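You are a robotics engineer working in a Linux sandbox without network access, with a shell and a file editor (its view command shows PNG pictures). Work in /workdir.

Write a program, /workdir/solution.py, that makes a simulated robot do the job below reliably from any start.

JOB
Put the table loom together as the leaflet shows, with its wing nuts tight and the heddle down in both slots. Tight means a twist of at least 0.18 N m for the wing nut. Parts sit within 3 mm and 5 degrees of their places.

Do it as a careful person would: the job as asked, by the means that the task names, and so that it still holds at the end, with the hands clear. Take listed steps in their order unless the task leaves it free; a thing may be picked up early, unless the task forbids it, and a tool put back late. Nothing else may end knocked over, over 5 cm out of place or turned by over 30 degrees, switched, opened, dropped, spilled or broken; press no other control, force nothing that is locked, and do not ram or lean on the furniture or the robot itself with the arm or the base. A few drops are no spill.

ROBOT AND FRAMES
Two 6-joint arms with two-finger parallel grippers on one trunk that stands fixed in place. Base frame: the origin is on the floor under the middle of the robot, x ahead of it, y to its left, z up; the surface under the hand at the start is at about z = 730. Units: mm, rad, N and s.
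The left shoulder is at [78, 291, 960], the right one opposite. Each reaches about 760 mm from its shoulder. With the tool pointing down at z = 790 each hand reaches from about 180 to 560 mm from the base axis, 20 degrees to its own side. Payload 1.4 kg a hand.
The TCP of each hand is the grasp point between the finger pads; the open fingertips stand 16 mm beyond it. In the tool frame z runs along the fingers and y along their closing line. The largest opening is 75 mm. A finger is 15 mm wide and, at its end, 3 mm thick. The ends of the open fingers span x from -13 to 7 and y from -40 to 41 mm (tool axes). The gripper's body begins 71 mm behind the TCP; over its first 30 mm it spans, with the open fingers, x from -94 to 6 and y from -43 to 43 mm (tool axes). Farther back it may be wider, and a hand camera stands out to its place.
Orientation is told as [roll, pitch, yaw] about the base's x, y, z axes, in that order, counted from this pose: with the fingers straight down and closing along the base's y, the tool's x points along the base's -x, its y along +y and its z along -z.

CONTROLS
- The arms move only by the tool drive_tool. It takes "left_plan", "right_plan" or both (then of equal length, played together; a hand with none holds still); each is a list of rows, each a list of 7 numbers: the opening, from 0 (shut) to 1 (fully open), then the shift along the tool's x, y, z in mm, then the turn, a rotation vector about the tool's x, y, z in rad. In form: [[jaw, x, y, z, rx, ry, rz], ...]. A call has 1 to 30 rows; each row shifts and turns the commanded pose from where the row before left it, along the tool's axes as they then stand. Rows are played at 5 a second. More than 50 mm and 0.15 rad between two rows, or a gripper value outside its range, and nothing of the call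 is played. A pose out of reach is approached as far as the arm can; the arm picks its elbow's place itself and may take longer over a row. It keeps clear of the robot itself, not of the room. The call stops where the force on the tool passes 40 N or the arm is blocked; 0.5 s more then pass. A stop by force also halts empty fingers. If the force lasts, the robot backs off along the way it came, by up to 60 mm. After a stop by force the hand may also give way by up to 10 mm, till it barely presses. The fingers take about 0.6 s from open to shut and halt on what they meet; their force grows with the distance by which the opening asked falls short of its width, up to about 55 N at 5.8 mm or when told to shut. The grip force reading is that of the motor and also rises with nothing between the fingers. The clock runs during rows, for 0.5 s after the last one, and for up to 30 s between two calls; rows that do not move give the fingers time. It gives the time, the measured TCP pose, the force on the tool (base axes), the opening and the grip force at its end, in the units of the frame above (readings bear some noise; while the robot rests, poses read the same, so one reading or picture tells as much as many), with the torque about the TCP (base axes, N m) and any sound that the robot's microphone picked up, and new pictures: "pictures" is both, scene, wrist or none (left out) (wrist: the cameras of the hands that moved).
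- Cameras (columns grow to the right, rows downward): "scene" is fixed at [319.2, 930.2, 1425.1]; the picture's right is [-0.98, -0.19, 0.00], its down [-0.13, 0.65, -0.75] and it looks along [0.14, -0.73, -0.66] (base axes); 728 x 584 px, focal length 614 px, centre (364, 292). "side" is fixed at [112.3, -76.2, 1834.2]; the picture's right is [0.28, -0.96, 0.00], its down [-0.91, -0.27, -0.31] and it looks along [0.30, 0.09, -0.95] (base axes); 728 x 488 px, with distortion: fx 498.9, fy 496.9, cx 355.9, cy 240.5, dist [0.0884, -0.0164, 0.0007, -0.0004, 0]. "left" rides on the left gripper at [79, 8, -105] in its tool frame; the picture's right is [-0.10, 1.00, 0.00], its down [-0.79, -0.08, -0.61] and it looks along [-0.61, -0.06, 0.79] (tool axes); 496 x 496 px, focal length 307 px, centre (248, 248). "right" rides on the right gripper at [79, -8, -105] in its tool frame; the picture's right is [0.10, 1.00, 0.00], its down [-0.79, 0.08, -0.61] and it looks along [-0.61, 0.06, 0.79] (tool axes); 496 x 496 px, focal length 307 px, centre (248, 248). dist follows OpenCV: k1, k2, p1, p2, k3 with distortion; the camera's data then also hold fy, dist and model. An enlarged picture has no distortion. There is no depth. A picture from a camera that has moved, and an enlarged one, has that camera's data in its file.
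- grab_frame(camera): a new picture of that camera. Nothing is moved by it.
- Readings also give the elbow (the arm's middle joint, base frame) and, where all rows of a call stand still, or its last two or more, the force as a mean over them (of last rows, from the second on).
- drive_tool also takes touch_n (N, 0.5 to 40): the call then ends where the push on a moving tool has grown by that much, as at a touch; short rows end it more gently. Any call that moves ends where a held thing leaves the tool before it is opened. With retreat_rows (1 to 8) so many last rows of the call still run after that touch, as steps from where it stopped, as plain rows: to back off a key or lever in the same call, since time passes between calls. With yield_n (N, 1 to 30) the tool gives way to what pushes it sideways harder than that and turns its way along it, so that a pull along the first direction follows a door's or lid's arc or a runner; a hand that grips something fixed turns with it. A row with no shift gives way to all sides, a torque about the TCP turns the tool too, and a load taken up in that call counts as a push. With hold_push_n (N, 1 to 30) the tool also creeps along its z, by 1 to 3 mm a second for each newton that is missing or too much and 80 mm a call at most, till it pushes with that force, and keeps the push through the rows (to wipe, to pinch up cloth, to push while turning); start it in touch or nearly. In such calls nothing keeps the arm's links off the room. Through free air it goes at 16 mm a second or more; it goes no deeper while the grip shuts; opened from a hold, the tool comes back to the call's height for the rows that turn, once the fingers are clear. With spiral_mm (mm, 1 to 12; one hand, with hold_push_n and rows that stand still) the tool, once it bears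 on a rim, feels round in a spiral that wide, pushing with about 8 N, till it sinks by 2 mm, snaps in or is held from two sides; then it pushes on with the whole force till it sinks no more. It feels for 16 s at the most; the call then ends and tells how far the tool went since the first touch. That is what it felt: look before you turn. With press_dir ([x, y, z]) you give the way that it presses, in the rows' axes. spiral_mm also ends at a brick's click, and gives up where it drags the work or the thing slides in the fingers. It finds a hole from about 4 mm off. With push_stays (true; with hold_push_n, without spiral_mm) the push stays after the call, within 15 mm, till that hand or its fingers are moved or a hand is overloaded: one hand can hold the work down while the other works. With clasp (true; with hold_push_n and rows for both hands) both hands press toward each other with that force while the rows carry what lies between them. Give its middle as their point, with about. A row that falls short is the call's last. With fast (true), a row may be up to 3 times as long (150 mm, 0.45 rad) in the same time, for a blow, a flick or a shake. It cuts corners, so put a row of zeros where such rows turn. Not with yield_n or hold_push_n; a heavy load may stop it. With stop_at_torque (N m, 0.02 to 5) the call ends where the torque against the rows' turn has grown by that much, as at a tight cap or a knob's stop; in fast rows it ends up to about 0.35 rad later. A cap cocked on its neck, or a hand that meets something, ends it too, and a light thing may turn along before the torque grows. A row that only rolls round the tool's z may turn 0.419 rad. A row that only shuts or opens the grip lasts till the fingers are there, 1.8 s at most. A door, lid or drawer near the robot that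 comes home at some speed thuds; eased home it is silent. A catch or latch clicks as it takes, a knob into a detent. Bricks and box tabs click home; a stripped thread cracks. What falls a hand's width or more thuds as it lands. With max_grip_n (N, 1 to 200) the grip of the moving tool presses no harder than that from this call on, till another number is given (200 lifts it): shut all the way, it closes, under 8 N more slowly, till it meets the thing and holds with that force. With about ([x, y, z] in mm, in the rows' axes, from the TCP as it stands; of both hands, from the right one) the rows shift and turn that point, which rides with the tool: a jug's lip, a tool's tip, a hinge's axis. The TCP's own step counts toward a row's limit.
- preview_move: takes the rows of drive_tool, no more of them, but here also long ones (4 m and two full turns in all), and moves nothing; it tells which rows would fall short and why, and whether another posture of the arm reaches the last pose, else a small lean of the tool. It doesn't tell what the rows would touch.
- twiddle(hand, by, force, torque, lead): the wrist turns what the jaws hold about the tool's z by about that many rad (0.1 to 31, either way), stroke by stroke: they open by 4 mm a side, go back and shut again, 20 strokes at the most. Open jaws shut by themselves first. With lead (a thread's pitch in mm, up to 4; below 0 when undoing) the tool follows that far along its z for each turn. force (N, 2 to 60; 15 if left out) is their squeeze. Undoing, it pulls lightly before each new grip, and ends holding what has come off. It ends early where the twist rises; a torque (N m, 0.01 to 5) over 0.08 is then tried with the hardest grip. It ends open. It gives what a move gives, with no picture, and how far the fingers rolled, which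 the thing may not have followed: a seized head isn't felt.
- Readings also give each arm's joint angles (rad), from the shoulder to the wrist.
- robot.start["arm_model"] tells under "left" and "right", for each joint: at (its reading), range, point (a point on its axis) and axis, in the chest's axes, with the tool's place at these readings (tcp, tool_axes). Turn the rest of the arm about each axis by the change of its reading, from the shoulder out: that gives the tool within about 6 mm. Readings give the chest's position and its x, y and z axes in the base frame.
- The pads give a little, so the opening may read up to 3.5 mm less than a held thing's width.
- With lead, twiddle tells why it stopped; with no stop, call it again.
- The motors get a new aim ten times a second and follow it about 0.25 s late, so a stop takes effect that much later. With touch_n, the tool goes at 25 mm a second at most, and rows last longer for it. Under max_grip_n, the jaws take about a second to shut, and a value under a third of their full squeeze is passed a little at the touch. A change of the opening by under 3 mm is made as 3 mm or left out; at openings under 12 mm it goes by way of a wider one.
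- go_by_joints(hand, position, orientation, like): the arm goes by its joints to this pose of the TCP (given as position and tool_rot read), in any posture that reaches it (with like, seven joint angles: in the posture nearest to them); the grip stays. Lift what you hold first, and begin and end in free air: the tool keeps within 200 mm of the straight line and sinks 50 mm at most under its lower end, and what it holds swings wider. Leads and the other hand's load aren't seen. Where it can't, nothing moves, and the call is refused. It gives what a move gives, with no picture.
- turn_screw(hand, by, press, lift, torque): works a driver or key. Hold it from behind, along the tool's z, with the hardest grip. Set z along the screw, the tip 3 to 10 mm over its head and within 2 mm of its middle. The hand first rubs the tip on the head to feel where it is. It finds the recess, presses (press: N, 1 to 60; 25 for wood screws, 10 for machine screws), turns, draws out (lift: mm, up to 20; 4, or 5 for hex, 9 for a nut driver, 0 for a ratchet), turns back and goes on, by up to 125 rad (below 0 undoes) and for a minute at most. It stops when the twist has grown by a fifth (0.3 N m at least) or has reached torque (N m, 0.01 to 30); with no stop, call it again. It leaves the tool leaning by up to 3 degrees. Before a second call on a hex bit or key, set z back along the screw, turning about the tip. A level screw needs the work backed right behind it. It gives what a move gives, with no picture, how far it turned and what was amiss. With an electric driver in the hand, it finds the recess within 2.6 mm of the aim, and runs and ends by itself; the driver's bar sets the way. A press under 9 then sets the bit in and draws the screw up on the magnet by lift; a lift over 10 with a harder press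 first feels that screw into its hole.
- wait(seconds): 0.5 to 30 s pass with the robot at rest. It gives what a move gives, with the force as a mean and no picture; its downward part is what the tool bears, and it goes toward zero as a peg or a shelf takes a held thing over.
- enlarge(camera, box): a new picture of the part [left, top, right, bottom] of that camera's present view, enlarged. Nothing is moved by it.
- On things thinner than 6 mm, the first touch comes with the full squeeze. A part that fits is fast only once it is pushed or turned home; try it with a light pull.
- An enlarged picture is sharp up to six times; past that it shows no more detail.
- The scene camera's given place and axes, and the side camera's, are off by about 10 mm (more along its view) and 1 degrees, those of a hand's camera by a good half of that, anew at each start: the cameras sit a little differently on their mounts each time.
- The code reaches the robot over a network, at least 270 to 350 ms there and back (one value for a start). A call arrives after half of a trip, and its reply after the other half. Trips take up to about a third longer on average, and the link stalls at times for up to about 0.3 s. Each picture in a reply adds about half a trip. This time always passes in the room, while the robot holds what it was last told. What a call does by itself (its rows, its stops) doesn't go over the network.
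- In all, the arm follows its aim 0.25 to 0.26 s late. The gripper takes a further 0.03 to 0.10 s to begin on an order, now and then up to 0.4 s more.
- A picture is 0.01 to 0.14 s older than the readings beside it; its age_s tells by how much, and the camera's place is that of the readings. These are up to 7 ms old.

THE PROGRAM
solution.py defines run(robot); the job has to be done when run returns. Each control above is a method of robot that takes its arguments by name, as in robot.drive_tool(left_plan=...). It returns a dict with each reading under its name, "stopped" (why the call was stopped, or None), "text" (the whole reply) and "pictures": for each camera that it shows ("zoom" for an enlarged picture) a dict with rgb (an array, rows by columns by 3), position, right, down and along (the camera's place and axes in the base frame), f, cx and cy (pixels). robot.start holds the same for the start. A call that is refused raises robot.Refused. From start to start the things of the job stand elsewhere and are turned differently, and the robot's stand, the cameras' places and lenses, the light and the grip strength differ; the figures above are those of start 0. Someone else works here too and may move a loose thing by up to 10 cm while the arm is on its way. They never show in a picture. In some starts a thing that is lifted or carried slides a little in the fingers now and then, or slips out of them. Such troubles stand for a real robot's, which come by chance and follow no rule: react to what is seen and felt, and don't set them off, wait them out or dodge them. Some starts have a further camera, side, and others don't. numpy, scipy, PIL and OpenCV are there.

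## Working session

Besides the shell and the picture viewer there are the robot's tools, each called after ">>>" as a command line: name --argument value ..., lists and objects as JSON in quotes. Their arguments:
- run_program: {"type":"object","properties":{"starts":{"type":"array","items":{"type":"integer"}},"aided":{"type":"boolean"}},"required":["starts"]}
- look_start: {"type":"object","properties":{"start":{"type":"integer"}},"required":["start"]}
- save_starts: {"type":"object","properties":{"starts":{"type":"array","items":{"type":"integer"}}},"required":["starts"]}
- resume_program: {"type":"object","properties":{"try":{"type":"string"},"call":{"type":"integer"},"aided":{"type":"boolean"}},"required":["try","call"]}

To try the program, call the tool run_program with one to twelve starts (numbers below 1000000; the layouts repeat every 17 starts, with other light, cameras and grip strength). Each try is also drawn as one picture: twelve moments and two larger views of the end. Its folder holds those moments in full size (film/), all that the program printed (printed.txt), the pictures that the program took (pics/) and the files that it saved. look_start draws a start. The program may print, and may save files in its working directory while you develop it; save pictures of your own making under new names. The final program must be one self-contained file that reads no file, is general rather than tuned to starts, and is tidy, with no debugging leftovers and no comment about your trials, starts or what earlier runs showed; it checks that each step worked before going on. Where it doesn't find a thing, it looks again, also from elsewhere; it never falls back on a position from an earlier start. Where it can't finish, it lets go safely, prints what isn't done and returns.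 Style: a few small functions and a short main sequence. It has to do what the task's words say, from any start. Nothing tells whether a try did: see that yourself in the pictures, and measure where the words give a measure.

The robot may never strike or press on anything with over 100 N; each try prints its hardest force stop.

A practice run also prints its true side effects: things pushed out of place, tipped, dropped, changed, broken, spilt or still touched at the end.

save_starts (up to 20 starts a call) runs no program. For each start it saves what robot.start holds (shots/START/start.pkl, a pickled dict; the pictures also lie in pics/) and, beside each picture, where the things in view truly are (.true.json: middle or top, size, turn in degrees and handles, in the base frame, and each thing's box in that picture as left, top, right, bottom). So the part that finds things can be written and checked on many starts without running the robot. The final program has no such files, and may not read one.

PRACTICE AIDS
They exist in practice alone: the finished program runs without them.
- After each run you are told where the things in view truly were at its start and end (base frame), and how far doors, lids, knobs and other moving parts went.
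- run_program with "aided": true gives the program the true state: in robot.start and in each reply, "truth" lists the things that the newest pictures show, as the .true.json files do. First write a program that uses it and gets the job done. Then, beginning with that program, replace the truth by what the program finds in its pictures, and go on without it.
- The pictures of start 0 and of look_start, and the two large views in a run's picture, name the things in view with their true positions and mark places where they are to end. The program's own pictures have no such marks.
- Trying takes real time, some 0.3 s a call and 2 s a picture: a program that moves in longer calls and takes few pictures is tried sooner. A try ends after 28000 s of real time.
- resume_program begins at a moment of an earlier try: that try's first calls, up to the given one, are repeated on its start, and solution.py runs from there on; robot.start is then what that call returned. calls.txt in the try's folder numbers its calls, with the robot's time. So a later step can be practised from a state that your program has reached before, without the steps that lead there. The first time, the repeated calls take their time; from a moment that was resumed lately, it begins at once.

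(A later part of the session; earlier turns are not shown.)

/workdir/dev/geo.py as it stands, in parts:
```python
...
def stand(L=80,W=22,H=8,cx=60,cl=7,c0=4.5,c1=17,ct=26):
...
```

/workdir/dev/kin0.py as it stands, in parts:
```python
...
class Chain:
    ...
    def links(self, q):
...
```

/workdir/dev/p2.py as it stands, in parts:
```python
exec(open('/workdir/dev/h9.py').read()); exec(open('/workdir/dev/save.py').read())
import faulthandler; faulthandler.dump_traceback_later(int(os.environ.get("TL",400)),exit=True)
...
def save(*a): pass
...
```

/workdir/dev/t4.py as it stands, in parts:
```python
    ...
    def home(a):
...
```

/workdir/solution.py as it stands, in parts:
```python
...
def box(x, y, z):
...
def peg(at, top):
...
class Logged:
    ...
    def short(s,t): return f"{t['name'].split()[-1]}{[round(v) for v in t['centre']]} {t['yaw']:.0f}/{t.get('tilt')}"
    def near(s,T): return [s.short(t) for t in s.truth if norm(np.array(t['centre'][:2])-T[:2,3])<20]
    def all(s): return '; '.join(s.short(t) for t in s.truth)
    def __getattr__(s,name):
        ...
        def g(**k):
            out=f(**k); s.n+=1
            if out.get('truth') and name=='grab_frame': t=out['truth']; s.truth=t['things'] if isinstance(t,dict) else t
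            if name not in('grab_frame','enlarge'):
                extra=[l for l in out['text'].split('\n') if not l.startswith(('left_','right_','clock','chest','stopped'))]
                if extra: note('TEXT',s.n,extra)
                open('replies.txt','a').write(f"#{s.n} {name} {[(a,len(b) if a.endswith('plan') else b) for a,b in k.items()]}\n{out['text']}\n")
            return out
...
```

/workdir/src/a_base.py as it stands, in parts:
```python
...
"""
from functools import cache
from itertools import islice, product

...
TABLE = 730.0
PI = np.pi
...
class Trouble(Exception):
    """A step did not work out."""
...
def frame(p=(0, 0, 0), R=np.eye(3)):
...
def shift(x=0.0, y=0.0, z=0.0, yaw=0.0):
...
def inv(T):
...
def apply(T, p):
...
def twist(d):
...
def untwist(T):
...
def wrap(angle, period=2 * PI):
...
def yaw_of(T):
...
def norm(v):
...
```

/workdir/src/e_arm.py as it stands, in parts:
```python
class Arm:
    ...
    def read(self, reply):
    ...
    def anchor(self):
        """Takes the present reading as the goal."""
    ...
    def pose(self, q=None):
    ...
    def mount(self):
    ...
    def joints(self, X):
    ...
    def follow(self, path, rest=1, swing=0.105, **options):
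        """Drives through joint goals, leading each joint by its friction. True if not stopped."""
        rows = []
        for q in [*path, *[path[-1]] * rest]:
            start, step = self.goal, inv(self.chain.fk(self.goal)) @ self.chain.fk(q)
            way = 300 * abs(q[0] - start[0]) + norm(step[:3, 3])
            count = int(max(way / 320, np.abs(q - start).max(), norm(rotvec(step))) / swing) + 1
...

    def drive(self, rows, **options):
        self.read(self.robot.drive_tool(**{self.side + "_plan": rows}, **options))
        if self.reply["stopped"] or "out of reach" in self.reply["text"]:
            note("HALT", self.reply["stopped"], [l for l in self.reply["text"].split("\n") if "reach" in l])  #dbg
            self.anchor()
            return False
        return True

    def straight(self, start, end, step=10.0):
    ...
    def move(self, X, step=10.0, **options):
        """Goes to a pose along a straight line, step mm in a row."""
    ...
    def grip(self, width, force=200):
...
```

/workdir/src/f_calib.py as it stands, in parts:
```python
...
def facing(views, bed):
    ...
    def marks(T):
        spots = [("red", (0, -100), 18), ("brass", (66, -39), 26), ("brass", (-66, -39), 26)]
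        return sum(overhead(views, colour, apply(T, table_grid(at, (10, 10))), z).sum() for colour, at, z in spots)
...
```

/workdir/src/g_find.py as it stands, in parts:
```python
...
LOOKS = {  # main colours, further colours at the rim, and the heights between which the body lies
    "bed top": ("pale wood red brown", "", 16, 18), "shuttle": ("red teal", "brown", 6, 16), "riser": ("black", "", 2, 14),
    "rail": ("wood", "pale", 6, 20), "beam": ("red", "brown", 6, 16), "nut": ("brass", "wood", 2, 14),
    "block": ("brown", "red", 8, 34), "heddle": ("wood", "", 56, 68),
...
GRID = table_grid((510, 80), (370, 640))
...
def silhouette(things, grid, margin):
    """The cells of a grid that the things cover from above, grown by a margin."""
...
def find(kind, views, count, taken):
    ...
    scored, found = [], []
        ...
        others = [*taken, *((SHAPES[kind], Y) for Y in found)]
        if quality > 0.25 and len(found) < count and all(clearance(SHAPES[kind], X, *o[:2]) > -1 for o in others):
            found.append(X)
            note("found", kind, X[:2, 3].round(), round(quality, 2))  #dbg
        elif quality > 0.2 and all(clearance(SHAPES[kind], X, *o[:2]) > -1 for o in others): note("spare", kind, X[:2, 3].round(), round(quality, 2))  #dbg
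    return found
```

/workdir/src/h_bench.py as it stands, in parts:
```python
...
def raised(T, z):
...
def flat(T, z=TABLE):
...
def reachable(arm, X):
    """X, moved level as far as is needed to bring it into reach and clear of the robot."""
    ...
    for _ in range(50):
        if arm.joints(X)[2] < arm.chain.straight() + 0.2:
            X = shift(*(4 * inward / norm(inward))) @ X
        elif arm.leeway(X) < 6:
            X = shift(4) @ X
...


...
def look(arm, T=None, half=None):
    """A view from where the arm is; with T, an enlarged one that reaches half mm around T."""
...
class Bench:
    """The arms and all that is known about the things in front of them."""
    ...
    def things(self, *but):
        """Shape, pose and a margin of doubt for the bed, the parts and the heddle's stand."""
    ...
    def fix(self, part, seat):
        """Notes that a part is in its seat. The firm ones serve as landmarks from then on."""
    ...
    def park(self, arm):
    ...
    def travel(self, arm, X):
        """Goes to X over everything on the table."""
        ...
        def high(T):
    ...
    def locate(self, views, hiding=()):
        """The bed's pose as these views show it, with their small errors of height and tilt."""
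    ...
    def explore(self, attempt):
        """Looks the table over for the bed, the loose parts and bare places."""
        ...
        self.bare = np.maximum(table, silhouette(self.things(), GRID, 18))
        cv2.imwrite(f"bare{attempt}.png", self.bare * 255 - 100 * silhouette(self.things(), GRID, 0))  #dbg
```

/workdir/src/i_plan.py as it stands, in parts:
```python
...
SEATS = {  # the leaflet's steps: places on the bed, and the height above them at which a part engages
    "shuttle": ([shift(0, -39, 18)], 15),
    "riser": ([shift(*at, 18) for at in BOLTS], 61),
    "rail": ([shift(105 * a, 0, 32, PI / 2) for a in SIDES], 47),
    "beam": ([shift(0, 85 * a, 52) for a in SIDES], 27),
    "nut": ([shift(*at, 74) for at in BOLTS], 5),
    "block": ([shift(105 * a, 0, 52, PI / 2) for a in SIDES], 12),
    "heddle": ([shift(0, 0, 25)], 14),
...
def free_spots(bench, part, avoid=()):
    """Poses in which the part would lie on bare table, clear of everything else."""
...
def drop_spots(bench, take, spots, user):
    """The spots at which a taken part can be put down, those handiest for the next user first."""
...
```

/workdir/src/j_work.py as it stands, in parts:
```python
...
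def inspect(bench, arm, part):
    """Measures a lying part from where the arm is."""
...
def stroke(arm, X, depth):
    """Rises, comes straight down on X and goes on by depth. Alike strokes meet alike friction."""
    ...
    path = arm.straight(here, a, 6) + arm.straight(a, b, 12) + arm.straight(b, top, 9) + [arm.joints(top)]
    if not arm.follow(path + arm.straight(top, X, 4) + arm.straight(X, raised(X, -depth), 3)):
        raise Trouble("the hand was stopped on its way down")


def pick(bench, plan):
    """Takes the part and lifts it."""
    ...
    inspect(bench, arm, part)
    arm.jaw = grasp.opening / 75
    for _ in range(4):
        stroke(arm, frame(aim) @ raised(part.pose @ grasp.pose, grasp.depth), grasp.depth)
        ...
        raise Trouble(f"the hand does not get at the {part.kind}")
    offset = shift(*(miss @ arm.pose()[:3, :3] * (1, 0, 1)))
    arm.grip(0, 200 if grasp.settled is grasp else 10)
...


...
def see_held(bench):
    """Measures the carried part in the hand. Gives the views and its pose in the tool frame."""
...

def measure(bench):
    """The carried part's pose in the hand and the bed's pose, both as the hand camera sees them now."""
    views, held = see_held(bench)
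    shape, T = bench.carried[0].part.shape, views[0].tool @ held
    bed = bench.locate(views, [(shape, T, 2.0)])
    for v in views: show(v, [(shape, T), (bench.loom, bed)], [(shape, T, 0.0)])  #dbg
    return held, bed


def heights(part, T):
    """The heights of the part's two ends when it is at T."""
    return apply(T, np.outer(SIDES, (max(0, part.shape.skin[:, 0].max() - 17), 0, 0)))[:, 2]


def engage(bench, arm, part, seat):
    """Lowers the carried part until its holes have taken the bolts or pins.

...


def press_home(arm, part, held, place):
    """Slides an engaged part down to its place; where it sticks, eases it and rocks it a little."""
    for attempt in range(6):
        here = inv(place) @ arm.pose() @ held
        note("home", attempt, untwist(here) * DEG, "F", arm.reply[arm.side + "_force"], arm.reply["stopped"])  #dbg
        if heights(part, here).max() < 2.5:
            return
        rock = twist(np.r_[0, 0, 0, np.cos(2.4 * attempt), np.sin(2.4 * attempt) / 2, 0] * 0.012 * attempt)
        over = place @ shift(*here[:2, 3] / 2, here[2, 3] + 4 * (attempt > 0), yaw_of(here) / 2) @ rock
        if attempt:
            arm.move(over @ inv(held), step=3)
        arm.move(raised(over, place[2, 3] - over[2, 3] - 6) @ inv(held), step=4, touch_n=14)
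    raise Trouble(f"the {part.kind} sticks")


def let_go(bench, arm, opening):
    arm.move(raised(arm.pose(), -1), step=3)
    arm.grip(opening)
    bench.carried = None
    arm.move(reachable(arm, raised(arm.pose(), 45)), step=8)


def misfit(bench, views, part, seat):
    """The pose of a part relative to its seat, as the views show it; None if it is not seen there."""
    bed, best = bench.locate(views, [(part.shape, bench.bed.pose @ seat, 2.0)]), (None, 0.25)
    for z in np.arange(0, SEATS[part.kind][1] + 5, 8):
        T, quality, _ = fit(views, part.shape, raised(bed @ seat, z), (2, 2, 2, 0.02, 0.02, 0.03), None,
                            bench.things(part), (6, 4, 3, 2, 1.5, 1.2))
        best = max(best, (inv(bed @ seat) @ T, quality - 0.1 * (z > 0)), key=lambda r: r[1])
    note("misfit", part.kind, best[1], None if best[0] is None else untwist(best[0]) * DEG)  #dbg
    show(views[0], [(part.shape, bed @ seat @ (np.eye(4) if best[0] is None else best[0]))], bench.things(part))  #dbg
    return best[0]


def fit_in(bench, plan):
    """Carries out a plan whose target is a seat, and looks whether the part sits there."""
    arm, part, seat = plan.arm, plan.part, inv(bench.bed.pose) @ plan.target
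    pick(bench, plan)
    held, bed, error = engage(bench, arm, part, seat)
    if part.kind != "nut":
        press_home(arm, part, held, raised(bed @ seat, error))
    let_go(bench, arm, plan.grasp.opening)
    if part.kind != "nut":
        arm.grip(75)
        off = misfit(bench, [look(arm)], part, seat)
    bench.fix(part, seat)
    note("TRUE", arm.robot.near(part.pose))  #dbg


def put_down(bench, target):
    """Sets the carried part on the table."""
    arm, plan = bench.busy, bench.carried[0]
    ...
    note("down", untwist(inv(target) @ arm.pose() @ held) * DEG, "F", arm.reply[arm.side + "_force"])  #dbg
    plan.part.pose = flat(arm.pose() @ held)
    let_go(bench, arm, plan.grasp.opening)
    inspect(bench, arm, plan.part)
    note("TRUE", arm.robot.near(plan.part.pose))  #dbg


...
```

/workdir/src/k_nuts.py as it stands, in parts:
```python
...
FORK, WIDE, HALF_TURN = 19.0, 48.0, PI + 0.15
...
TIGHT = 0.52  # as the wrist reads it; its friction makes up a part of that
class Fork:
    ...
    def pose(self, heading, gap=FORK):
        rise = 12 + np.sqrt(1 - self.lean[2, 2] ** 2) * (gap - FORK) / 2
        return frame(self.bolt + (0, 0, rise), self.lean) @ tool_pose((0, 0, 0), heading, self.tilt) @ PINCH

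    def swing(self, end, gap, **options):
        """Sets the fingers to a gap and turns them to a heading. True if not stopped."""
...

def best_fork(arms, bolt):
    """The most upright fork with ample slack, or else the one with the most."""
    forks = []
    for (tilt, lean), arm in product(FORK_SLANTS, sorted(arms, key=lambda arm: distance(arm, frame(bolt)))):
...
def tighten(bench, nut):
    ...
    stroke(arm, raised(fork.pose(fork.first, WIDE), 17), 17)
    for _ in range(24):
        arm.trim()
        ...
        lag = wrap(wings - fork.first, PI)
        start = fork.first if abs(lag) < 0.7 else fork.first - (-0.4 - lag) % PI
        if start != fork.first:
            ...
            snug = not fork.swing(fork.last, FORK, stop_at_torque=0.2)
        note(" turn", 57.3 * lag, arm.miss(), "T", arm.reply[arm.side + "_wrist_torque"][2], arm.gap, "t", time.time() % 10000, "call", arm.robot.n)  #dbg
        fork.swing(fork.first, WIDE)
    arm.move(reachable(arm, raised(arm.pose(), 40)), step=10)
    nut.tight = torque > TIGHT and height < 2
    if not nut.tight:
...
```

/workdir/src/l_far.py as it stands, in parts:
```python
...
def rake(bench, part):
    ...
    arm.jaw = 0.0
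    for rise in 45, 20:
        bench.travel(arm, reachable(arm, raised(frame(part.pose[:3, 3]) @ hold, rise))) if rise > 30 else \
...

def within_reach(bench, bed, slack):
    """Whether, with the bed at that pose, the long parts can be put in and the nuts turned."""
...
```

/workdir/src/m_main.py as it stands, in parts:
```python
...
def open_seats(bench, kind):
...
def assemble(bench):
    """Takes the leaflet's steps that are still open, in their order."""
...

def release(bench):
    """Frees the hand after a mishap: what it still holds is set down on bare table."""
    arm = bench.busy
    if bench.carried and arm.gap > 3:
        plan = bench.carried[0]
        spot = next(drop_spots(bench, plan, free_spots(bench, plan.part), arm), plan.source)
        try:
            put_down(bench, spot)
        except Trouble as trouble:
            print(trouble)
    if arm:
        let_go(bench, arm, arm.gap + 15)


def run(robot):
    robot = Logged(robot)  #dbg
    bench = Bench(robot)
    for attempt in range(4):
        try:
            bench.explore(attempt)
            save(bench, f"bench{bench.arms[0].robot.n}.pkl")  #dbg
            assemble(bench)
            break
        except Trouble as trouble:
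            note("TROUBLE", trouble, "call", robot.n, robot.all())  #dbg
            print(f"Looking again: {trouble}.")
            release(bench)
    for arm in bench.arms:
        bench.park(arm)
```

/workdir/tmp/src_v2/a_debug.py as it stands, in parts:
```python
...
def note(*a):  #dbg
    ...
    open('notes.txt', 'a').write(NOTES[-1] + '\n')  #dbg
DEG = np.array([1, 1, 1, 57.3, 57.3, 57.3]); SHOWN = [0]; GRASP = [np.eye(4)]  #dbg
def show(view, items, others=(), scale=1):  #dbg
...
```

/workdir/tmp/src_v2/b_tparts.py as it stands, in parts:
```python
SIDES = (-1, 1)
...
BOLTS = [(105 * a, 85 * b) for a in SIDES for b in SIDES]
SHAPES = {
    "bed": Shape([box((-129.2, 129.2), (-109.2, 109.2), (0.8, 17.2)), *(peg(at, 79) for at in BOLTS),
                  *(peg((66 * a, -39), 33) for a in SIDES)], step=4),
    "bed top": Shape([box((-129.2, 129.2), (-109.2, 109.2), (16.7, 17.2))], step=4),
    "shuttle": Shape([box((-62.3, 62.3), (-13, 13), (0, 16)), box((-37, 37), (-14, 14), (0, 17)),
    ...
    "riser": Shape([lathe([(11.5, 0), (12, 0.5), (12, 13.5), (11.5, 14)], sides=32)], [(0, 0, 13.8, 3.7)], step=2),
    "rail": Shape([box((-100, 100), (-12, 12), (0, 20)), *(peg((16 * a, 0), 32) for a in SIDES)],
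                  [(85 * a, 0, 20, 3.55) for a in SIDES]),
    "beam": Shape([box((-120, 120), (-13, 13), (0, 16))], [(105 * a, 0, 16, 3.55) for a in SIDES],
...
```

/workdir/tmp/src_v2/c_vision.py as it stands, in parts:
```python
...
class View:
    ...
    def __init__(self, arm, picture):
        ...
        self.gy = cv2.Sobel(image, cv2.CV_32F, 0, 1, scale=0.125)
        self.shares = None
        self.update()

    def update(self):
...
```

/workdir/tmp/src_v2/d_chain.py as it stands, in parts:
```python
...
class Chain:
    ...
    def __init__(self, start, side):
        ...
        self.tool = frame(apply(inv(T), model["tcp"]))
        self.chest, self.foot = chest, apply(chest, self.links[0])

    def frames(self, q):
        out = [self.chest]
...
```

```bash
cd /workdir; rm -rf tmp/src_v3; cp -r src tmp/src_v3; python - <<'E'
import re
def sub(f,a,b,n=1):
    s=open(f).read(); assert a in s,(f,a); open(f,'w').write(s.replace(a,b) if n==0 else s.replace(a,b,n))
f='src/b_tparts.py'
sub(f,'(0.8, 17.2)), *(peg(at, 79) for at in BOLTS)','(1, 19)), *(peg(at, 79.7) for at in BOLTS)')
sub(f,'peg((66 * a, -39), 33)','peg((66 * a, -39), 34.3)')
sub(f,'(16.7, 17.2)','(18.5, 19)')
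sub(f,'box((-100, 100), (-12, 12), (0, 20))','box((-99.8, 99.8), (-11.9, 11.9), (0, 17.8))')
sub(f,'(85 * a, 0, 20, 3.55)','(85 * a, 0, 17.8, 3.55)')
sub('src/g_find.py','"", 16, 18)','"", 18, 20)'); sub('src/g_find.py','"pale", 6, 20)','"pale", 6, 18)')
sub('src/g_find.py','if quality > 0.25 and len(found)','if quality > 0.18 and len(found)'); sub('src/g_find.py','elif quality > 0.2 and','elif quality > 0.15 and')
sub('src/f_calib.py','(0, -100), 18), ("brass", (66, -39), 26), ("brass", (-66, -39), 26)]','(0, -100), 20), ("brass", (66, -39), 28), ("brass", (-66, -39), 28)]')
f='src/i_plan.py'
sub(f,'([shift(0, -39, 18)], 15)','([shift(0, -39, 20)], 14)')
sub(f,'([shift(*at, 18) for at in BOLTS], 61)','([shift(*at, 20) for at in BOLTS], 59)')
sub(f,'0, 32, PI / 2) for a in SIDES], 47)','0, 34, PI / 2) for a in SIDES], 45)')
sub(f,'0, 52, PI / 2) for a in SIDES], 12)','0, 52, PI / 2) for a in SIDES], 14)')
f='src/d_chain.py'
sub(f,"        self.chest, self.foot = chest, apply(chest, self.links[0])\n","        self.chest, self.foot = chest, apply(chest, self.links[0])\n        self.low[2] = self.straight()\n")
f='src/e_arm.py'
sub(f,"        for q in [*path, *[path[-1]] * rest]:\n","        for q in np.clip([*path, *[path[-1]] * rest], self.chain.low + 0.03, self.chain.high - 0.03):\n")
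sub(f,'''        self.read(self.robot.drive_tool(**{self.side + "_plan": rows}, **options))
''','''        try:
            self.read(self.robot.drive_tool(**{self.side + "_plan": rows}, **options))
        except self.robot.Refused as refusal:
            self.anchor()
            raise Trouble(f"a move was refused ({refusal})") from refusal
''')
f='src/h_bench.py'
sub(f,'''        if arm.joints(X)[2] < arm.chain.straight() + 0.2:
''','''        q = arm.joints(X)
        if q[2] < arm.chain.straight() + 0.2 or q[3] > arm.chain.high[3] - 0.05:
''')
sub(f,'cv2.imwrite(f"bare{attempt}.png", self.bare * 255 - 100 * silhouette(self.things(), GRID, 0))','cv2.imwrite(f"bare{attempt}.png", np.uint8(self.bare * 255 - 100 * silhouette(self.things(), GRID, 0)))')
sub('src/c_vision.py','        self.shares = None\n','        self.shares = None\n        SNAPS[0] += 1; self.n = SNAPS[0]  #dbg\n')
sub('src/a_debug.py','SHOWN = [0];','SHOWN = [0]; SNAPS = [0];')
sub('dev/save.py',"if not l.startswith(('left_','right_','clock','chest','stopped'))]","if not l.startswith(('left_','right_','clock','chest','stopped')) and 'joints allow' not in l and 'out of reach' not in l]")

f='src/j_work.py'
s=open(f).read()
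def part(a,b): return s[s.index(a):s.index(b)]
s=s.replace('''    if not arm.follow(path + arm.straight(top, X, 4) + arm.straight(X, raised(X, -depth), 3)):
        raise Trouble("the hand was stopped on its way down")
''','''    arm.follow(path + arm.straight(top, X, 4) + arm.straight(X, raised(X, -depth), 3))
''')
s=s.replace(part('    arm.jaw = grasp.opening / 75\n','    offset = shift('),'''    arm.jaw, level = grasp.opening / 75, part.pose[2, 3]
    for _ in range(4):
        stroke(arm, frame(aim) @ raised(part.pose @ grasp.pose, grasp.depth), grasp.depth)
        short = (arm.pose() - part.pose @ grasp.pose)[2, 3] - 1.5  # the table may stop the fingertips early
        part.pose = raised(part.pose, np.clip(short, 0, max(0, level + 6 - part.pose[2, 3])))
        inspect(bench, arm, part)
        miss = (part.pose @ grasp.pose - arm.pose())[:3, 3]
        note("at grasp", miss, arm.miss(), "F", arm.reply[arm.side + "_force"])  #dbg
        if norm(miss[:2]) < 1.8 + part.shape.radius / 50 and abs(miss[2]) < 3:
            break
        aim = np.clip(aim + 0.8 * (arm.miss() - aim), (-5, -5, 0), 5)
    if norm(miss) > 6:
        raise Trouble(f"the hand does not get at the {part.kind}")
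''')
s=s.replace(part('def measure(bench)','def heights('),'''def measure(bench):
    """The carried part's pose in the hand and the bed's pose, both as the hand camera sees them now."""
    before = bench.carried[1], bench.bed.pose  #dbg
    views, held = see_held(bench)
    shape, T = bench.carried[0].part.shape, views[0].tool @ held
    bed = bench.locate(views, [(shape, T, 2.0)])
    show(views[-1], [(shape, T), (bench.loom, bed)], [(shape, T, 0.0)])  #dbg
    record(bench, views, before, held, bed)  #dbg
    return held, bed


''')
s=s.replace(part('def engage(','def let_go('),'''def press_home(arm, part, held, place):
    """Slides a part down its bolts or pins; where it sticks, eases it and rocks it a little. Gives the height left."""
    for attempt in range(4):
        here = inv(place) @ arm.pose() @ held
        rock = twist(np.r_[0, 0, 0, np.cos(2.4 * attempt), np.sin(2.4 * attempt) / 2, 0] * 0.012 * attempt)
        over = place @ shift(*here[:2, 3] / 2, here[2, 3] + 4 * (attempt > 0), yaw_of(here) / 2) @ rock
        if attempt:
            arm.move(over @ inv(held), step=3)
        arm.move(raised(over, place[2, 3] - over[2, 3] - 6) @ inv(held), step=4, touch_n=14)
        left = heights(part, inv(place) @ arm.pose() @ held).max()
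        note("home", attempt, untwist(inv(place) @ arm.pose() @ held) * DEG, "F", arm.reply[arm.side + "_force"], bool(arm.reply["stopped"]))  #dbg
        if left < 3.5 + 1.5 * attempt:
            break
    return left


def engage(bench, arm, part, seat):
    """Lowers the carried part in strokes until its holes take the bolts or pins, and slides it home.

    Where it comes to rest on their tips instead, that height tells the camera's error of depth.
    """
    depth, small, rests, top = SEATS[part.kind][1], part.shape.radius < 60, [], -2.0
    gate = raised(seat, depth)
    bench.travel(arm, reachable(arm, raised(bench.bed.pose @ gate @ inv(bench.carried[1]) @ shift(35 * small), 60)))
    held, bed = measure(bench)
    aim = bed @ gate
    for attempt in range(18):
        stroke(arm, aim @ inv(held), 13)
        used, (held, bed) = held, measure(bench)
        tool = inv(bed @ gate) @ arm.pose()
        here, off = tool @ held, untwist(tool @ used)
        height = heights(part, here).max()
        note("stroke", part.kind, attempt, untwist(here) * DEG, heights(part, here), "F", arm.reply[arm.side + "_force"], "err", true_error(bench, bed))  #dbg
        if height < top - min(5.0, 0.6 * depth):
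            centred = abs(here[0, 3]) < 1.2 + attempt / 10 if part.kind == "heddle" else norm(here[:2, 3]) < 5
            if centred and (part.kind == "nut" or press_home(arm, part, held, bed @ seat) < 0.4 * depth):
                return
        elif height < 5:
            rests.append(height)
            top = sorted(rests)[len(rests) // 2]
        ray = here[:3, 3] - (tool @ arm.mount())[:3, 3]
        bias = ray[:2] / min(ray[2], -0.7 * norm(ray)) * top * small * bool(rests)
        x, y, turn = 0.7 * max(0, attempt - 1) ** 0.5 * np.cos(attempt * np.array([2.4, 2.4, 1.0]) - (0, PI / 2, 0))
        aim = aim @ shift(*((x * (part.kind != "heddle"), y) + bias - off[:2]), 0, turn / 250 - off[5])
    arm.move(raised(arm.pose(), 30), step=5)
    raise Trouble(f"the {part.kind} does not go on")


''')
s=s.replace(part('def fit_in(','def put_down('),'''def fit_in(bench, plan):
    """Carries out a plan whose target is a seat, and looks whether the part sits there."""
    arm, part, seat = plan.arm, plan.part, inv(bench.bed.pose) @ plan.target
    pick(bench, plan)
    engage(bench, arm, part, seat)
    let_go(bench, arm, plan.grasp.opening)
    if part.kind != "nut":
        arm.grip(75)
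        off = misfit(bench, [look(arm)], part, seat)
        note("TRUE", arm.robot.near(bench.bed.pose @ seat, part.kind))  #dbg
        if part.kind in ("shuttle", "block", "heddle") and (heights(part, off).max() > 5 or abs(off[0, 3]) > 2.6):
            part.pose = flat(bench.bed.pose @ seat @ off, TABLE + (seat @ off)[2, 3])
            return
    bench.fix(part, seat)


''')
s=s.replace('''    """The pose of a part relative to its seat, as the views show it; None if it is not seen there."""''','''    """The pose of a part relative to its seat, as the views show it."""''')
s=s.replace('''    return best[0]
''','''    if best[0] is None:
        raise Trouble(f"the {part.kind} is not in its place")
    return best[0]
''')
s=s.replace('''    plan.part.pose = flat(arm.pose() @ held)
    let_go(bench, arm, plan.grasp.opening)
    inspect(bench, arm, plan.part)
    note("TRUE", arm.robot.near(plan.part.pose))  #dbg
''','''    plan.part.pose = flat(arm.pose() @ held, target[2, 3])
    let_go(bench, arm, plan.grasp.opening)
    inspect(bench, arm, plan.part)
    plan.part.pose = flat(plan.part.pose, target[2, 3])
    note("TRUE", arm.robot.near(plan.part.pose, plan.part.kind))  #dbg
''')
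open(f,'w').write(s)

f='src/k_nuts.py'
s=open(f).read()
s=s.replace('''        rise = 12 + np.sqrt(1 - self.lean[2, 2] ** 2) * (gap - FORK) / 2
''','''        rise = (11 if gap else 8.5) + np.sqrt(1 - self.lean[2, 2] ** 2) * max(0, gap - FORK) / 2
''')
s=s.replace('''

def best_fork(''','''
    def wrench(self, start):
        """Shuts the fingers on the nut and turns it in small steps until it is tight. Gives the torque."""
        for heading in np.arange(start, self.last, -0.2):
            self.swing(heading, 0)
            torque = self.arm.reply[self.arm.side + "_wrist_torque"][2]
            if torque > 0.15: note("  step", 57.3 * (self.first - heading), torque, self.arm.gap, self.arm.miss())  #dbg
            if torque > TIGHT:
                break
        return torque


def best_fork(''')
s=s.replace(part('        start = fork.first if abs(lag)','        note(" turn"'),'''        start = fork.first if abs(lag) < 0.7 else fork.first - (-0.2 - lag) % PI
        if start != fork.first:
            fork.swing(start, WIDE)
        if snug or height < 0.4:
            torque = fork.wrench(start)
        else:
            snug = not fork.swing(fork.last, FORK, stop_at_torque=0.2) and height < 1.5
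''')
s=s.replace("    for _ in range(24):","    for _ in range(30):").replace("torque > TIGHT and height < 2","torque > TIGHT and height < 1.5")
open(f,'w').write(s)

f='src/l_far.py'
s=open(f).read()
s=s.replace(part('    for rise in 45, 20:','def within_reach'),'''    bench.travel(arm, reachable(arm, raised(frame(part.pose[:3, 3]) @ hold, 45)))
    inspect(bench, arm, part)
    stroke(arm, reachable(arm, raised(frame(part.pose[:3, 3]) @ hold, 20)), 1)
    inspect(bench, arm, part)
    X = frame(part.pose[:3, 3]) @ hold
    stroke(arm, X, 8)
    arm.move(frame(-60 * out) @ raised(X, -8), step=3)
    part.pose = flat(frame((arm.pose() - X)[:3, 3]) @ part.pose)
    arm.move(raised(arm.pose(), 35), step=6)
    inspect(bench, arm, part)
    part.pose = flat(part.pose)


''')
open(f,'w').write(s)

f='src/m_main.py'
s=open(f).read()
s=s[:s.index('def release(')]+'''def release(bench):
    """Frees the hand after a mishap: what it still holds is set down on bare table, the heddle in its stand."""
    arm = bench.busy
    if bench.carried and arm.gap > 3:
        plan = bench.carried[0]
        spots = [] if plan.part.kind == "heddle" else free_spots(bench, plan.part)
        with suppress(Trouble):
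            put_down(bench, next(drop_spots(bench, plan, spots, arm), plan.source))
    if arm:
        let_go(bench, arm, arm.gap + 15)


def report(bench):
    missing = [f"{len(open_seats(bench, kind))} x {kind}" for kind in SEATS if open_seats(bench, kind)]
    missing += ["tightening a nut" for nut in bench.seated("nut") if not nut.tight]
    print("Not done: " + ", ".join(missing) if missing else "The loom is put together.")


def run(robot):
    robot = Logged(robot)  #dbg
    bench = Bench(robot)
    for attempt in range(7):
        try:
            bench.explore(attempt)
            save(bench, f"bench{bench.arms[0].robot.n}.pkl")  #dbg
            assemble(bench)
            break
        except Trouble as trouble:
            note("TROUBLE", trouble, "call", robot.n, robot.all())  #dbg
            print(f"Looking again: {trouble}.")
            release(bench)
    for arm in bench.arms:
        with suppress(Trouble):
            bench.park(arm)
    report(bench)
    robot.grab_frame(camera="scene"); note("END", robot.all())  #dbg
'''
open(f,'w').write(s)
sub('src/a_base.py','from functools import cache\n','from contextlib import suppress\nfrom functools import cache\n')
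sub('dev/save.py',"    def near(s,T): return [s.short(t) for t in s.truth if norm(np.array(t['centre'][:2])-T[:2,3])<20]","    def near(s,T,kind=''): return [s.short(t) for t in s.truth if norm(np.array(t['centre'][:2])-T[:2,3])<30 and t['name'].endswith(kind)]")
open('dev/save.py','a').write('''MID={'bed':39.5,'shuttle':8.5,'riser':7,'rail':16,'beam':11.5,'nut':9,'block':21,'heddle':34}
def true_error(bench,bed):
    """estimate minus truth of the held part's centre, in the true bed's axes; and true tilt"""
    plan,held=bench.carried; arm=plan.arm; k=plan.part.kind; T=arm.pose()@held; c=apply(T,(0,0,MID[k]))
    tb=[t for t in arm.robot.truth if t['name']=='loom bed']; tp=[t for t in arm.robot.truth if t['name'].endswith(k) and norm(np.array(t['centre'])-c)<30]
    if not tb or not tp: return None
    B=shift(*tb[0]['centre'][:2],730,yaw_of(bed)+wrap(np.radians(tb[0]['yaw'])-yaw_of(bed),PI))
    return np.r_[apply(inv(bed),c)-apply(inv(B),tp[0]['centre']),tp[0]['tilt']].round(1)
def record(bench,views,before,held,bed):
    plan=bench.carried[0]; arm=plan.arm
    with open('measures.pkl','ab') as f:
        pickle.dump(dict(views=[(v.n,v.gap) for v in views],side=arm.side,kind=plan.part.kind,before=before,held=held,bed=bed,grasp=plan.grasp.pose,target=plan.target,
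            seated=[(p.kind,p.seat) for p in bench.seated()],truth=arm.robot.truth,force=arm.reply[arm.side+'_force'],call=arm.robot.n),f)
''')
E
./build.sh dev/save.py; python -c "import ast;ast.parse(open('solution.py').read())"; python -m pyflakes solution.py 2>/dev/null | head; TL=200 python dev/p2.py 1 7
```

```text
1 shR riR riR riL riL raL raL.20 beL beL nuR ~0.12 nuR ~0.23 nuR.45 ~0.17 nuR.60 ~0.30 blR blR.60 heL 7 s
7 shR riR riR riL riR.20 raL.20 raL beL beL nuR ~0.22 nuR ~0.24 nuR.45 ~0.30 [nuR.88>360,280] nuL ~0.30 blR blL.30 heL.30 11 s
```

```bash
cd /workdir; ls; wc -l src/*.py dev/*.py; ls runs | tail -20
```

```text
build.sh
dev
mont.py
pics
runs
shots
solution.py
src
start0
tmp
    87 src/a_base.py
    13 src/a_debug.py
    94 src/b_shape.py
    48 src/b_tparts.py
   144 src/c_vision.py
    63 src/d_chain.py
   110 src/e_arm.py
    61 src/f_calib.py
   105 src/g_find.py
   194 src/h_bench.py
   143 src/i_plan.py
   215 src/j_work.py
    98 src/k_nuts.py
   103 src/l_far.py
    73 src/m_main.py
    10 dev/g1.py
    11 dev/g2.py
    28 dev/g3.py
    13 dev/g4.py
    23 dev/g5.py
    27 dev/g6.py
    39 dev/g7.py
    73 dev/geo.py
    31 dev/h1.py
    24 dev/h10.py
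    13 dev/h11.py
    11 dev/h12.py
    19 dev/h2.py
    12 dev/h3.py
    21 dev/h4.py
    26 dev/h5.py
    36 dev/h6.py
     5 dev/h7.py
     9 dev/h8.py
    13 dev/h9.py
    17 dev/k1.py
    20 dev/k2.py
    14 dev/k3.py
    14 dev/k4.py
    24 dev/k5.py
    10 dev/k6.py
    16 dev/k7.py
    70 dev/kin0.py
    11 dev/layouts.py
    57 dev/lib.py
     3 dev/m1.py
     5 dev/m10.py
    21 dev/m2.py
    23 dev/m3.py
    15 dev/m4.py
    14 dev/m5.py
    23 dev/m6.py
    26 dev/m7.py
    17 dev/m8.py
    30 dev/m9.py
    15 dev/p1.py
    39 dev/p2.py
    13 dev/pics.py
    20 dev/q1.py
    22 dev/r1.py
     6 dev/r2.py
    13 dev/r3.py
    17 dev/s1.py
     7 dev/s2.py
    45 dev/save.py
    33 dev/t1.py
    50 dev/t2.py
    43 dev/t3.py
    34 dev/t4.py
   144 dev/vis0.py
  2926 total
020_start7
021_start0
022_start0
023_start0
024_start0
025_start0
026_start0
026_start13
026_start7
027_start7
028_start0
029_start0
030_start0
030_start10
030_start13
030_start2
030_start6
030_start7
032_start10
033_start0
```

```bash
cd /workdir; cat src/a_base.py src/a_debug.py src/b_shape.py src/b_tparts.py
```

```text
"""Puts the table loom together.

Both hand cameras find the parts by colour and measure them by fitting their outlines.
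Views of the bed calibrate the arms. Each part is then picked, lined up by sight, put
in its place and checked. Units: mm, rad, N. A pose is a 4 x 4 matrix in the base frame.
"""
from contextlib import suppress
from functools import cache
from itertools import islice, product

import cv2
import numpy as np
from scipy.optimize import least_squares, linear_sum_assignment
from scipy.spatial import ConvexHull
from scipy.spatial.transform import Rotation

TABLE = 730.0
PI = np.pi
DOWN = np.diag([-1.0, 1.0, -1.0])


class Trouble(Exception):
    """A step did not work out."""


# ---------------------------------------------------------------- poses

def rot(v):
    return cv2.Rodrigues(np.asarray(v, float))[0]


def rotvec(T):
    return Rotation.from_matrix(T[:3, :3]).as_rotvec()


def frame(p=(0, 0, 0), R=np.eye(3)):
    T = np.eye(4)
    T[:3, :3], T[:3, 3] = R, p
    return T


def shift(x=0.0, y=0.0, z=0.0, yaw=0.0):
    return frame((x, y, z), rot((0, 0, yaw)))


def inv(T):
    return frame(-T[:3, :3].T @ T[:3, 3], T[:3, :3].T)


def apply(T, p):
    return np.asarray(p, float) @ T[:3, :3].T + T[:3, 3]


def twist(d):
    return frame(d[:3], rot(d[3:]))


def untwist(T):
    return np.r_[T[:3, 3], rotvec(T)]


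def wrap(angle, period=2 * PI):
    return (angle + period / 2) % period - period / 2


def yaw_of(T):
    return np.arctan2(T[1, 0], T[0, 0])


def norm(v):
    return np.linalg.norm(v, axis=-1)


def tool_pose(p, yaw, tilt=0.0):
    """Fingers down, the camera looking toward yaw; tilt swings the fingers that way too."""
    return frame(p, rot((0, 0, yaw)) @ rot((0, -tilt, 0)) @ DOWN)


def camera_pose(picture):
    axes = np.array([picture["right"], picture["down"], picture["along"]]).T
    return frame(picture["position"], Rotation.from_matrix(axes).as_matrix())


def between(A, B, t):
    return frame(A[:3, 3] + t * (B[:3, 3] - A[:3, 3]), A[:3, :3] @ rot(t * rotvec(inv(A) @ B)))


import pickle, time  #dbg
np.set_printoptions(precision=2, suppress=True, linewidth=200)  #dbg
NOTES = []  #dbg
def note(*a):  #dbg
    NOTES.append(' '.join(str(np.round(x, 2)) if isinstance(x, (float, np.floating)) else str(x) for x in a))  #dbg
    open('notes.txt', 'a').write(NOTES[-1] + '\n')  #dbg
DEG = np.array([1, 1, 1, 57.3, 57.3, 57.3]); SHOWN = [0]; SNAPS = [0]; GRASP = [np.eye(4)]  #dbg
def show(view, items, others=(), scale=1):  #dbg
    img = view.rgb.copy()  #dbg
    for k, (shape, T) in enumerate(items):  #dbg
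        i, w = outline(view, shape, T, [*(o for o in others if o[0] is not shape), *hand_of(view, shape)])  #dbg
        for u in view.project(apply(T, shape.points[i])): cv2.circle(img, tuple(np.rint(u * 8).astype(int)), 4, [(0, 255, 0), (255, 0, 255), (0, 255, 255)][k % 3], -1, cv2.LINE_AA, 3)  #dbg
    SHOWN[0] += 1; cv2.imwrite(f'show_{SHOWN[0]:03d}.jpg', img[..., ::-1], [1, 93]); note('  show', SHOWN[0])  #dbg
# ---------------------------------------------------------------- shapes

def box(x, y, z):
    return np.array(list(product(x, y, z)), float)


def prism(outline, axis, span):
    return np.array([np.insert(np.array(p, float), axis, s) for p in outline for s in span])


def lathe(profile, at=(0, 0), sides=16):
    angles = np.arange(sides) * 2 * PI / sides
    return np.array([(at[0] + r * np.cos(a), at[1] + r * np.sin(a), z) for r, z in profile for a in angles])


def peg(at, top):
    return lathe([(3, 1), (3, top - 2.5), (1.9, top)], at, 12)


def solid_edges(corners, step):
    """Face planes of a convex solid and points on its edges: place, direction, two normals, weight."""
    hull, rows = ConvexHull(corners), []
    normals = hull.equations[:, :3]
    for i, (triangle, neighbours) in enumerate(zip(hull.simplices, hull.neighbors)):
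        for k, j in enumerate(neighbours):
            if j > i and normals[i] @ normals[j] < 0.9999:
                a, b = corners[np.delete(triangle, k)]
                length = norm(b - a)
                count = max(1, round(length / step))
                rows += [np.r_[a + (b - a) * (t + 0.5) / count, (b - a) / length, normals[i], normals[j],
                               min(1, length / step)] for t in range(count)]
    return np.unique(hull.equations.round(4), axis=0), np.array(rows)


class Shape:
    """A union of convex solids. Holes add a rim to look for; plain solids only hide and collide."""

    def __init__(self, solids, holes=(), plain=(), step=3.0):
        self.solids, self.makeup = [*solids, *plain], (solids, holes, plain)
        self.planes, edges = zip(*(solid_edges(s, step) for s in self.solids))
        self.skin = np.vstack([e[:, :3] for e in edges])
        self.radius = norm(self.skin).max()
        rows = [self.uncovered(e, k) for k, e in enumerate(edges[:len(solids)])]
        angles = np.arange(16) * PI / 8
        c, s, o = np.cos(angles), np.sin(angles), np.zeros(16)
        rows += [np.c_[x + r * c, y + r * s, z + o, -s, c, o, o, o, o + 1, o, o, o - 1, o + 1] for x, y, z, r in holes]
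        self.points, self.along, self.left, self.right, weight = np.split(np.vstack(rows), [3, 6, 9, 12], axis=1)
        self.weight, self.sharp = weight[:, 0], (self.left * self.right).sum(1) < 0.8

    def uncovered(self, e, own):
        for P in self.planes[:own] + self.planes[own + 1:]:
            depth = e[:, :3] @ P[:, :3].T + P[:, 3]
            parallel = np.maximum(e[:, 6:9] @ P[:, :3].T, e[:, 9:12] @ P[:, :3].T) > 0.9
            flush = ((np.abs(depth) < 0.02) & parallel).any(1)
            e = e[depth.max(1) > np.where(flush, 0.02, -0.02)]
        return e

    def hides(self, eye, points, margin=0.0):
        ray = points - eye
        hit, end = np.zeros(len(points), bool), 1 - 1 / norm(ray)
        for P in self.planes:
            rate = ray @ P[:, :3].T
            t = (margin - P[:, :3] @ eye - P[:, 3]) / np.where(np.abs(rate) < 1e-9, 1e-9, rate)
            enter, leave = np.where(rate < 0, t, 0).max(1), np.where(rate >= 0, t, np.inf).min(1)
            hit |= enter < np.minimum(leave - 1e-3, end)
        return hit

    def distance(self, points, far=30.0):
        """Least distance of the points from this shape, at most far; negative inside."""
        best = far
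        for corners, P in zip(self.solids, self.planes):
            near = points[((points > corners.min(0) - best) & (points < corners.max(0) + best)).all(1)]
            if len(near):
                best = min(best, (near @ P[:, :3].T + P[:, 3]).max(1).min())
        return best


def joined(items):
    """One shape made of several, each at its pose."""
    solids, holes, plain = [], [], []
    for shape, T in items:
        solids += [apply(T, s) for s in shape.makeup[0]]
        holes += [(*apply(T, h[:3]), h[3]) for h in shape.makeup[1]]
        plain += [apply(T, s) for s in shape.makeup[2]]
    return Shape(solids, holes, plain, step=4)


def clearance(a, A, b, B):
    D = inv(A) @ B
    if norm(D[:3, 3]) > a.radius + b.radius + 30:
        return 30.0
    return min(a.distance(apply(D, b.skin)), b.distance(apply(inv(D), a.skin)))


SIDES = (-1, 1)
STAND = 8.0
BOLTS = [(105 * a, 85 * b) for a in SIDES for b in SIDES]
SHAPES = {
    "bed": Shape([box((-129.2, 129.2), (-109.2, 109.2), (1, 19)), *(peg(at, 79.7) for at in BOLTS),
                  *(peg((66 * a, -39), 34.3) for a in SIDES)], step=4),
    "bed top": Shape([box((-129.2, 129.2), (-109.2, 109.2), (18.5, 19))], step=4),
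    "shuttle": Shape([box((-62.3, 62.3), (-13, 13), (0, 16)), box((-37, 37), (-14, 14), (0, 17)),
                      *(prism([(58 * a, 3 * b), (58 * a, 13 * b), (66 * a, 13 * b), (78 * a, 9.2 * b), (78 * a, 5 * b)],
                              2, (0, 16)) for a in SIDES for b in SIDES)], step=2.5),
    "riser": Shape([lathe([(11.5, 0), (12, 0.5), (12, 13.5), (11.5, 14)], sides=32)], [(0, 0, 13.8, 3.7)], step=2),
    "rail": Shape([box((-99.8, 99.8), (-11.9, 11.9), (0, 17.8)), *(peg((16 * a, 0), 32) for a in SIDES)],
                  [(85 * a, 0, 17.8, 3.55) for a in SIDES]),
    "beam": Shape([box((-120, 120), (-13, 13), (0, 16))], [(105 * a, 0, 16, 3.55) for a in SIDES],
                  [box((-68, 68), (-3, 3), (15, 23))]),
    "nut": Shape([lathe([(7.5, 0), (6.6, 9.8)], sides=24),
                  *(prism([(5 * a, 0.9), (11.9 * a, 3.2), (16.5 * a, 11.1), (15.4 * a, 18), (10.6 * a, 18),
                           (5.5 * a, 9.5)], 1, (-1.66, 1.66)) for a in SIDES)], [(0, 0, 9.8, 3.3)], step=1.2),
    "block": Shape([box((-25, 25), (-11, 11), (0, 28)),
                    *(prism([(4.6 * a, 27), (25 * a, 27), (25 * a, 28), (20 * a, 42), (7 * a, 42), (4.6 * a, 39)],
                            1, (-11, 11)) for a in SIDES)], step=2),
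    "heddle": Shape([box((-116, 116), (-4, 4), (55, 68)), box((-81, 81), (-3, 3), (0, 9.5)),
                     *(box((80.5 * a, 88.7 * a), (-3, 3), (0, 56)) for a in SIDES)],
                    plain=[box((-81, 81), (-1, 1), (1, 56))]),
    "stand": Shape([box((-80, 80), (-22, 22), (0, 8))], plain=[box((-70, 70), (-17, 17), (7, 26))]),
}


@cache
def hand_shape(gap, with_camera=False):
    """The gripper in its tool frame: two fingers, their racks and the body."""
    tip = [(5.8, 0, 14.7), (5.5, 2.9, 14.7), (-4.9, 0, 14.7), (-4.9, 2.9, 14.7), (-17.3, 0, 0.9)]
    waist = [(6.9, 0.4, -12.9), (6.4, 7.4, -12.9), (-27.8, 0.4, -12.9), (-23.8, 5.9, -12.9)]
    root = [(9.2, 1.5, -46.1), (7.3, 20.4, -46.1), (-53.8, 1.5, -46.1), (-45.8, 16.3, -46.1)]
    heel = [(10, 1.5, -58), (8, 23, -58), (-60, 1.5, -58), (-60, 23, -58)]
    parts = [[np.array([(x, s * (gap / 2 + y), z) for x, y, z in part]) for s in SIDES]
             for part in (tip + waist, waist + root, root + heel)]
    wide = max(45, gap / 2 + 30)
    body = [box((-94, 8), (-wide, wide), (-101, -57)), box((-80, -8), (-36, 36), (-200, -100))]
    camera = [prism([(91, -101), (72, -116), (105, -119), (86, -134)], 1, (-22, 22)), box((-9, 85), (-14, 14), (-134, -118))]
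    return Shape(parts[0] + parts[1], plain=parts[2] + body + camera * with_camera, step=2.5)


def hand_of(view, shape):
    hand = hand_shape(round(view.gap))
    return [] if shape is hand else [(hand, view.tool, 1.0)]
```

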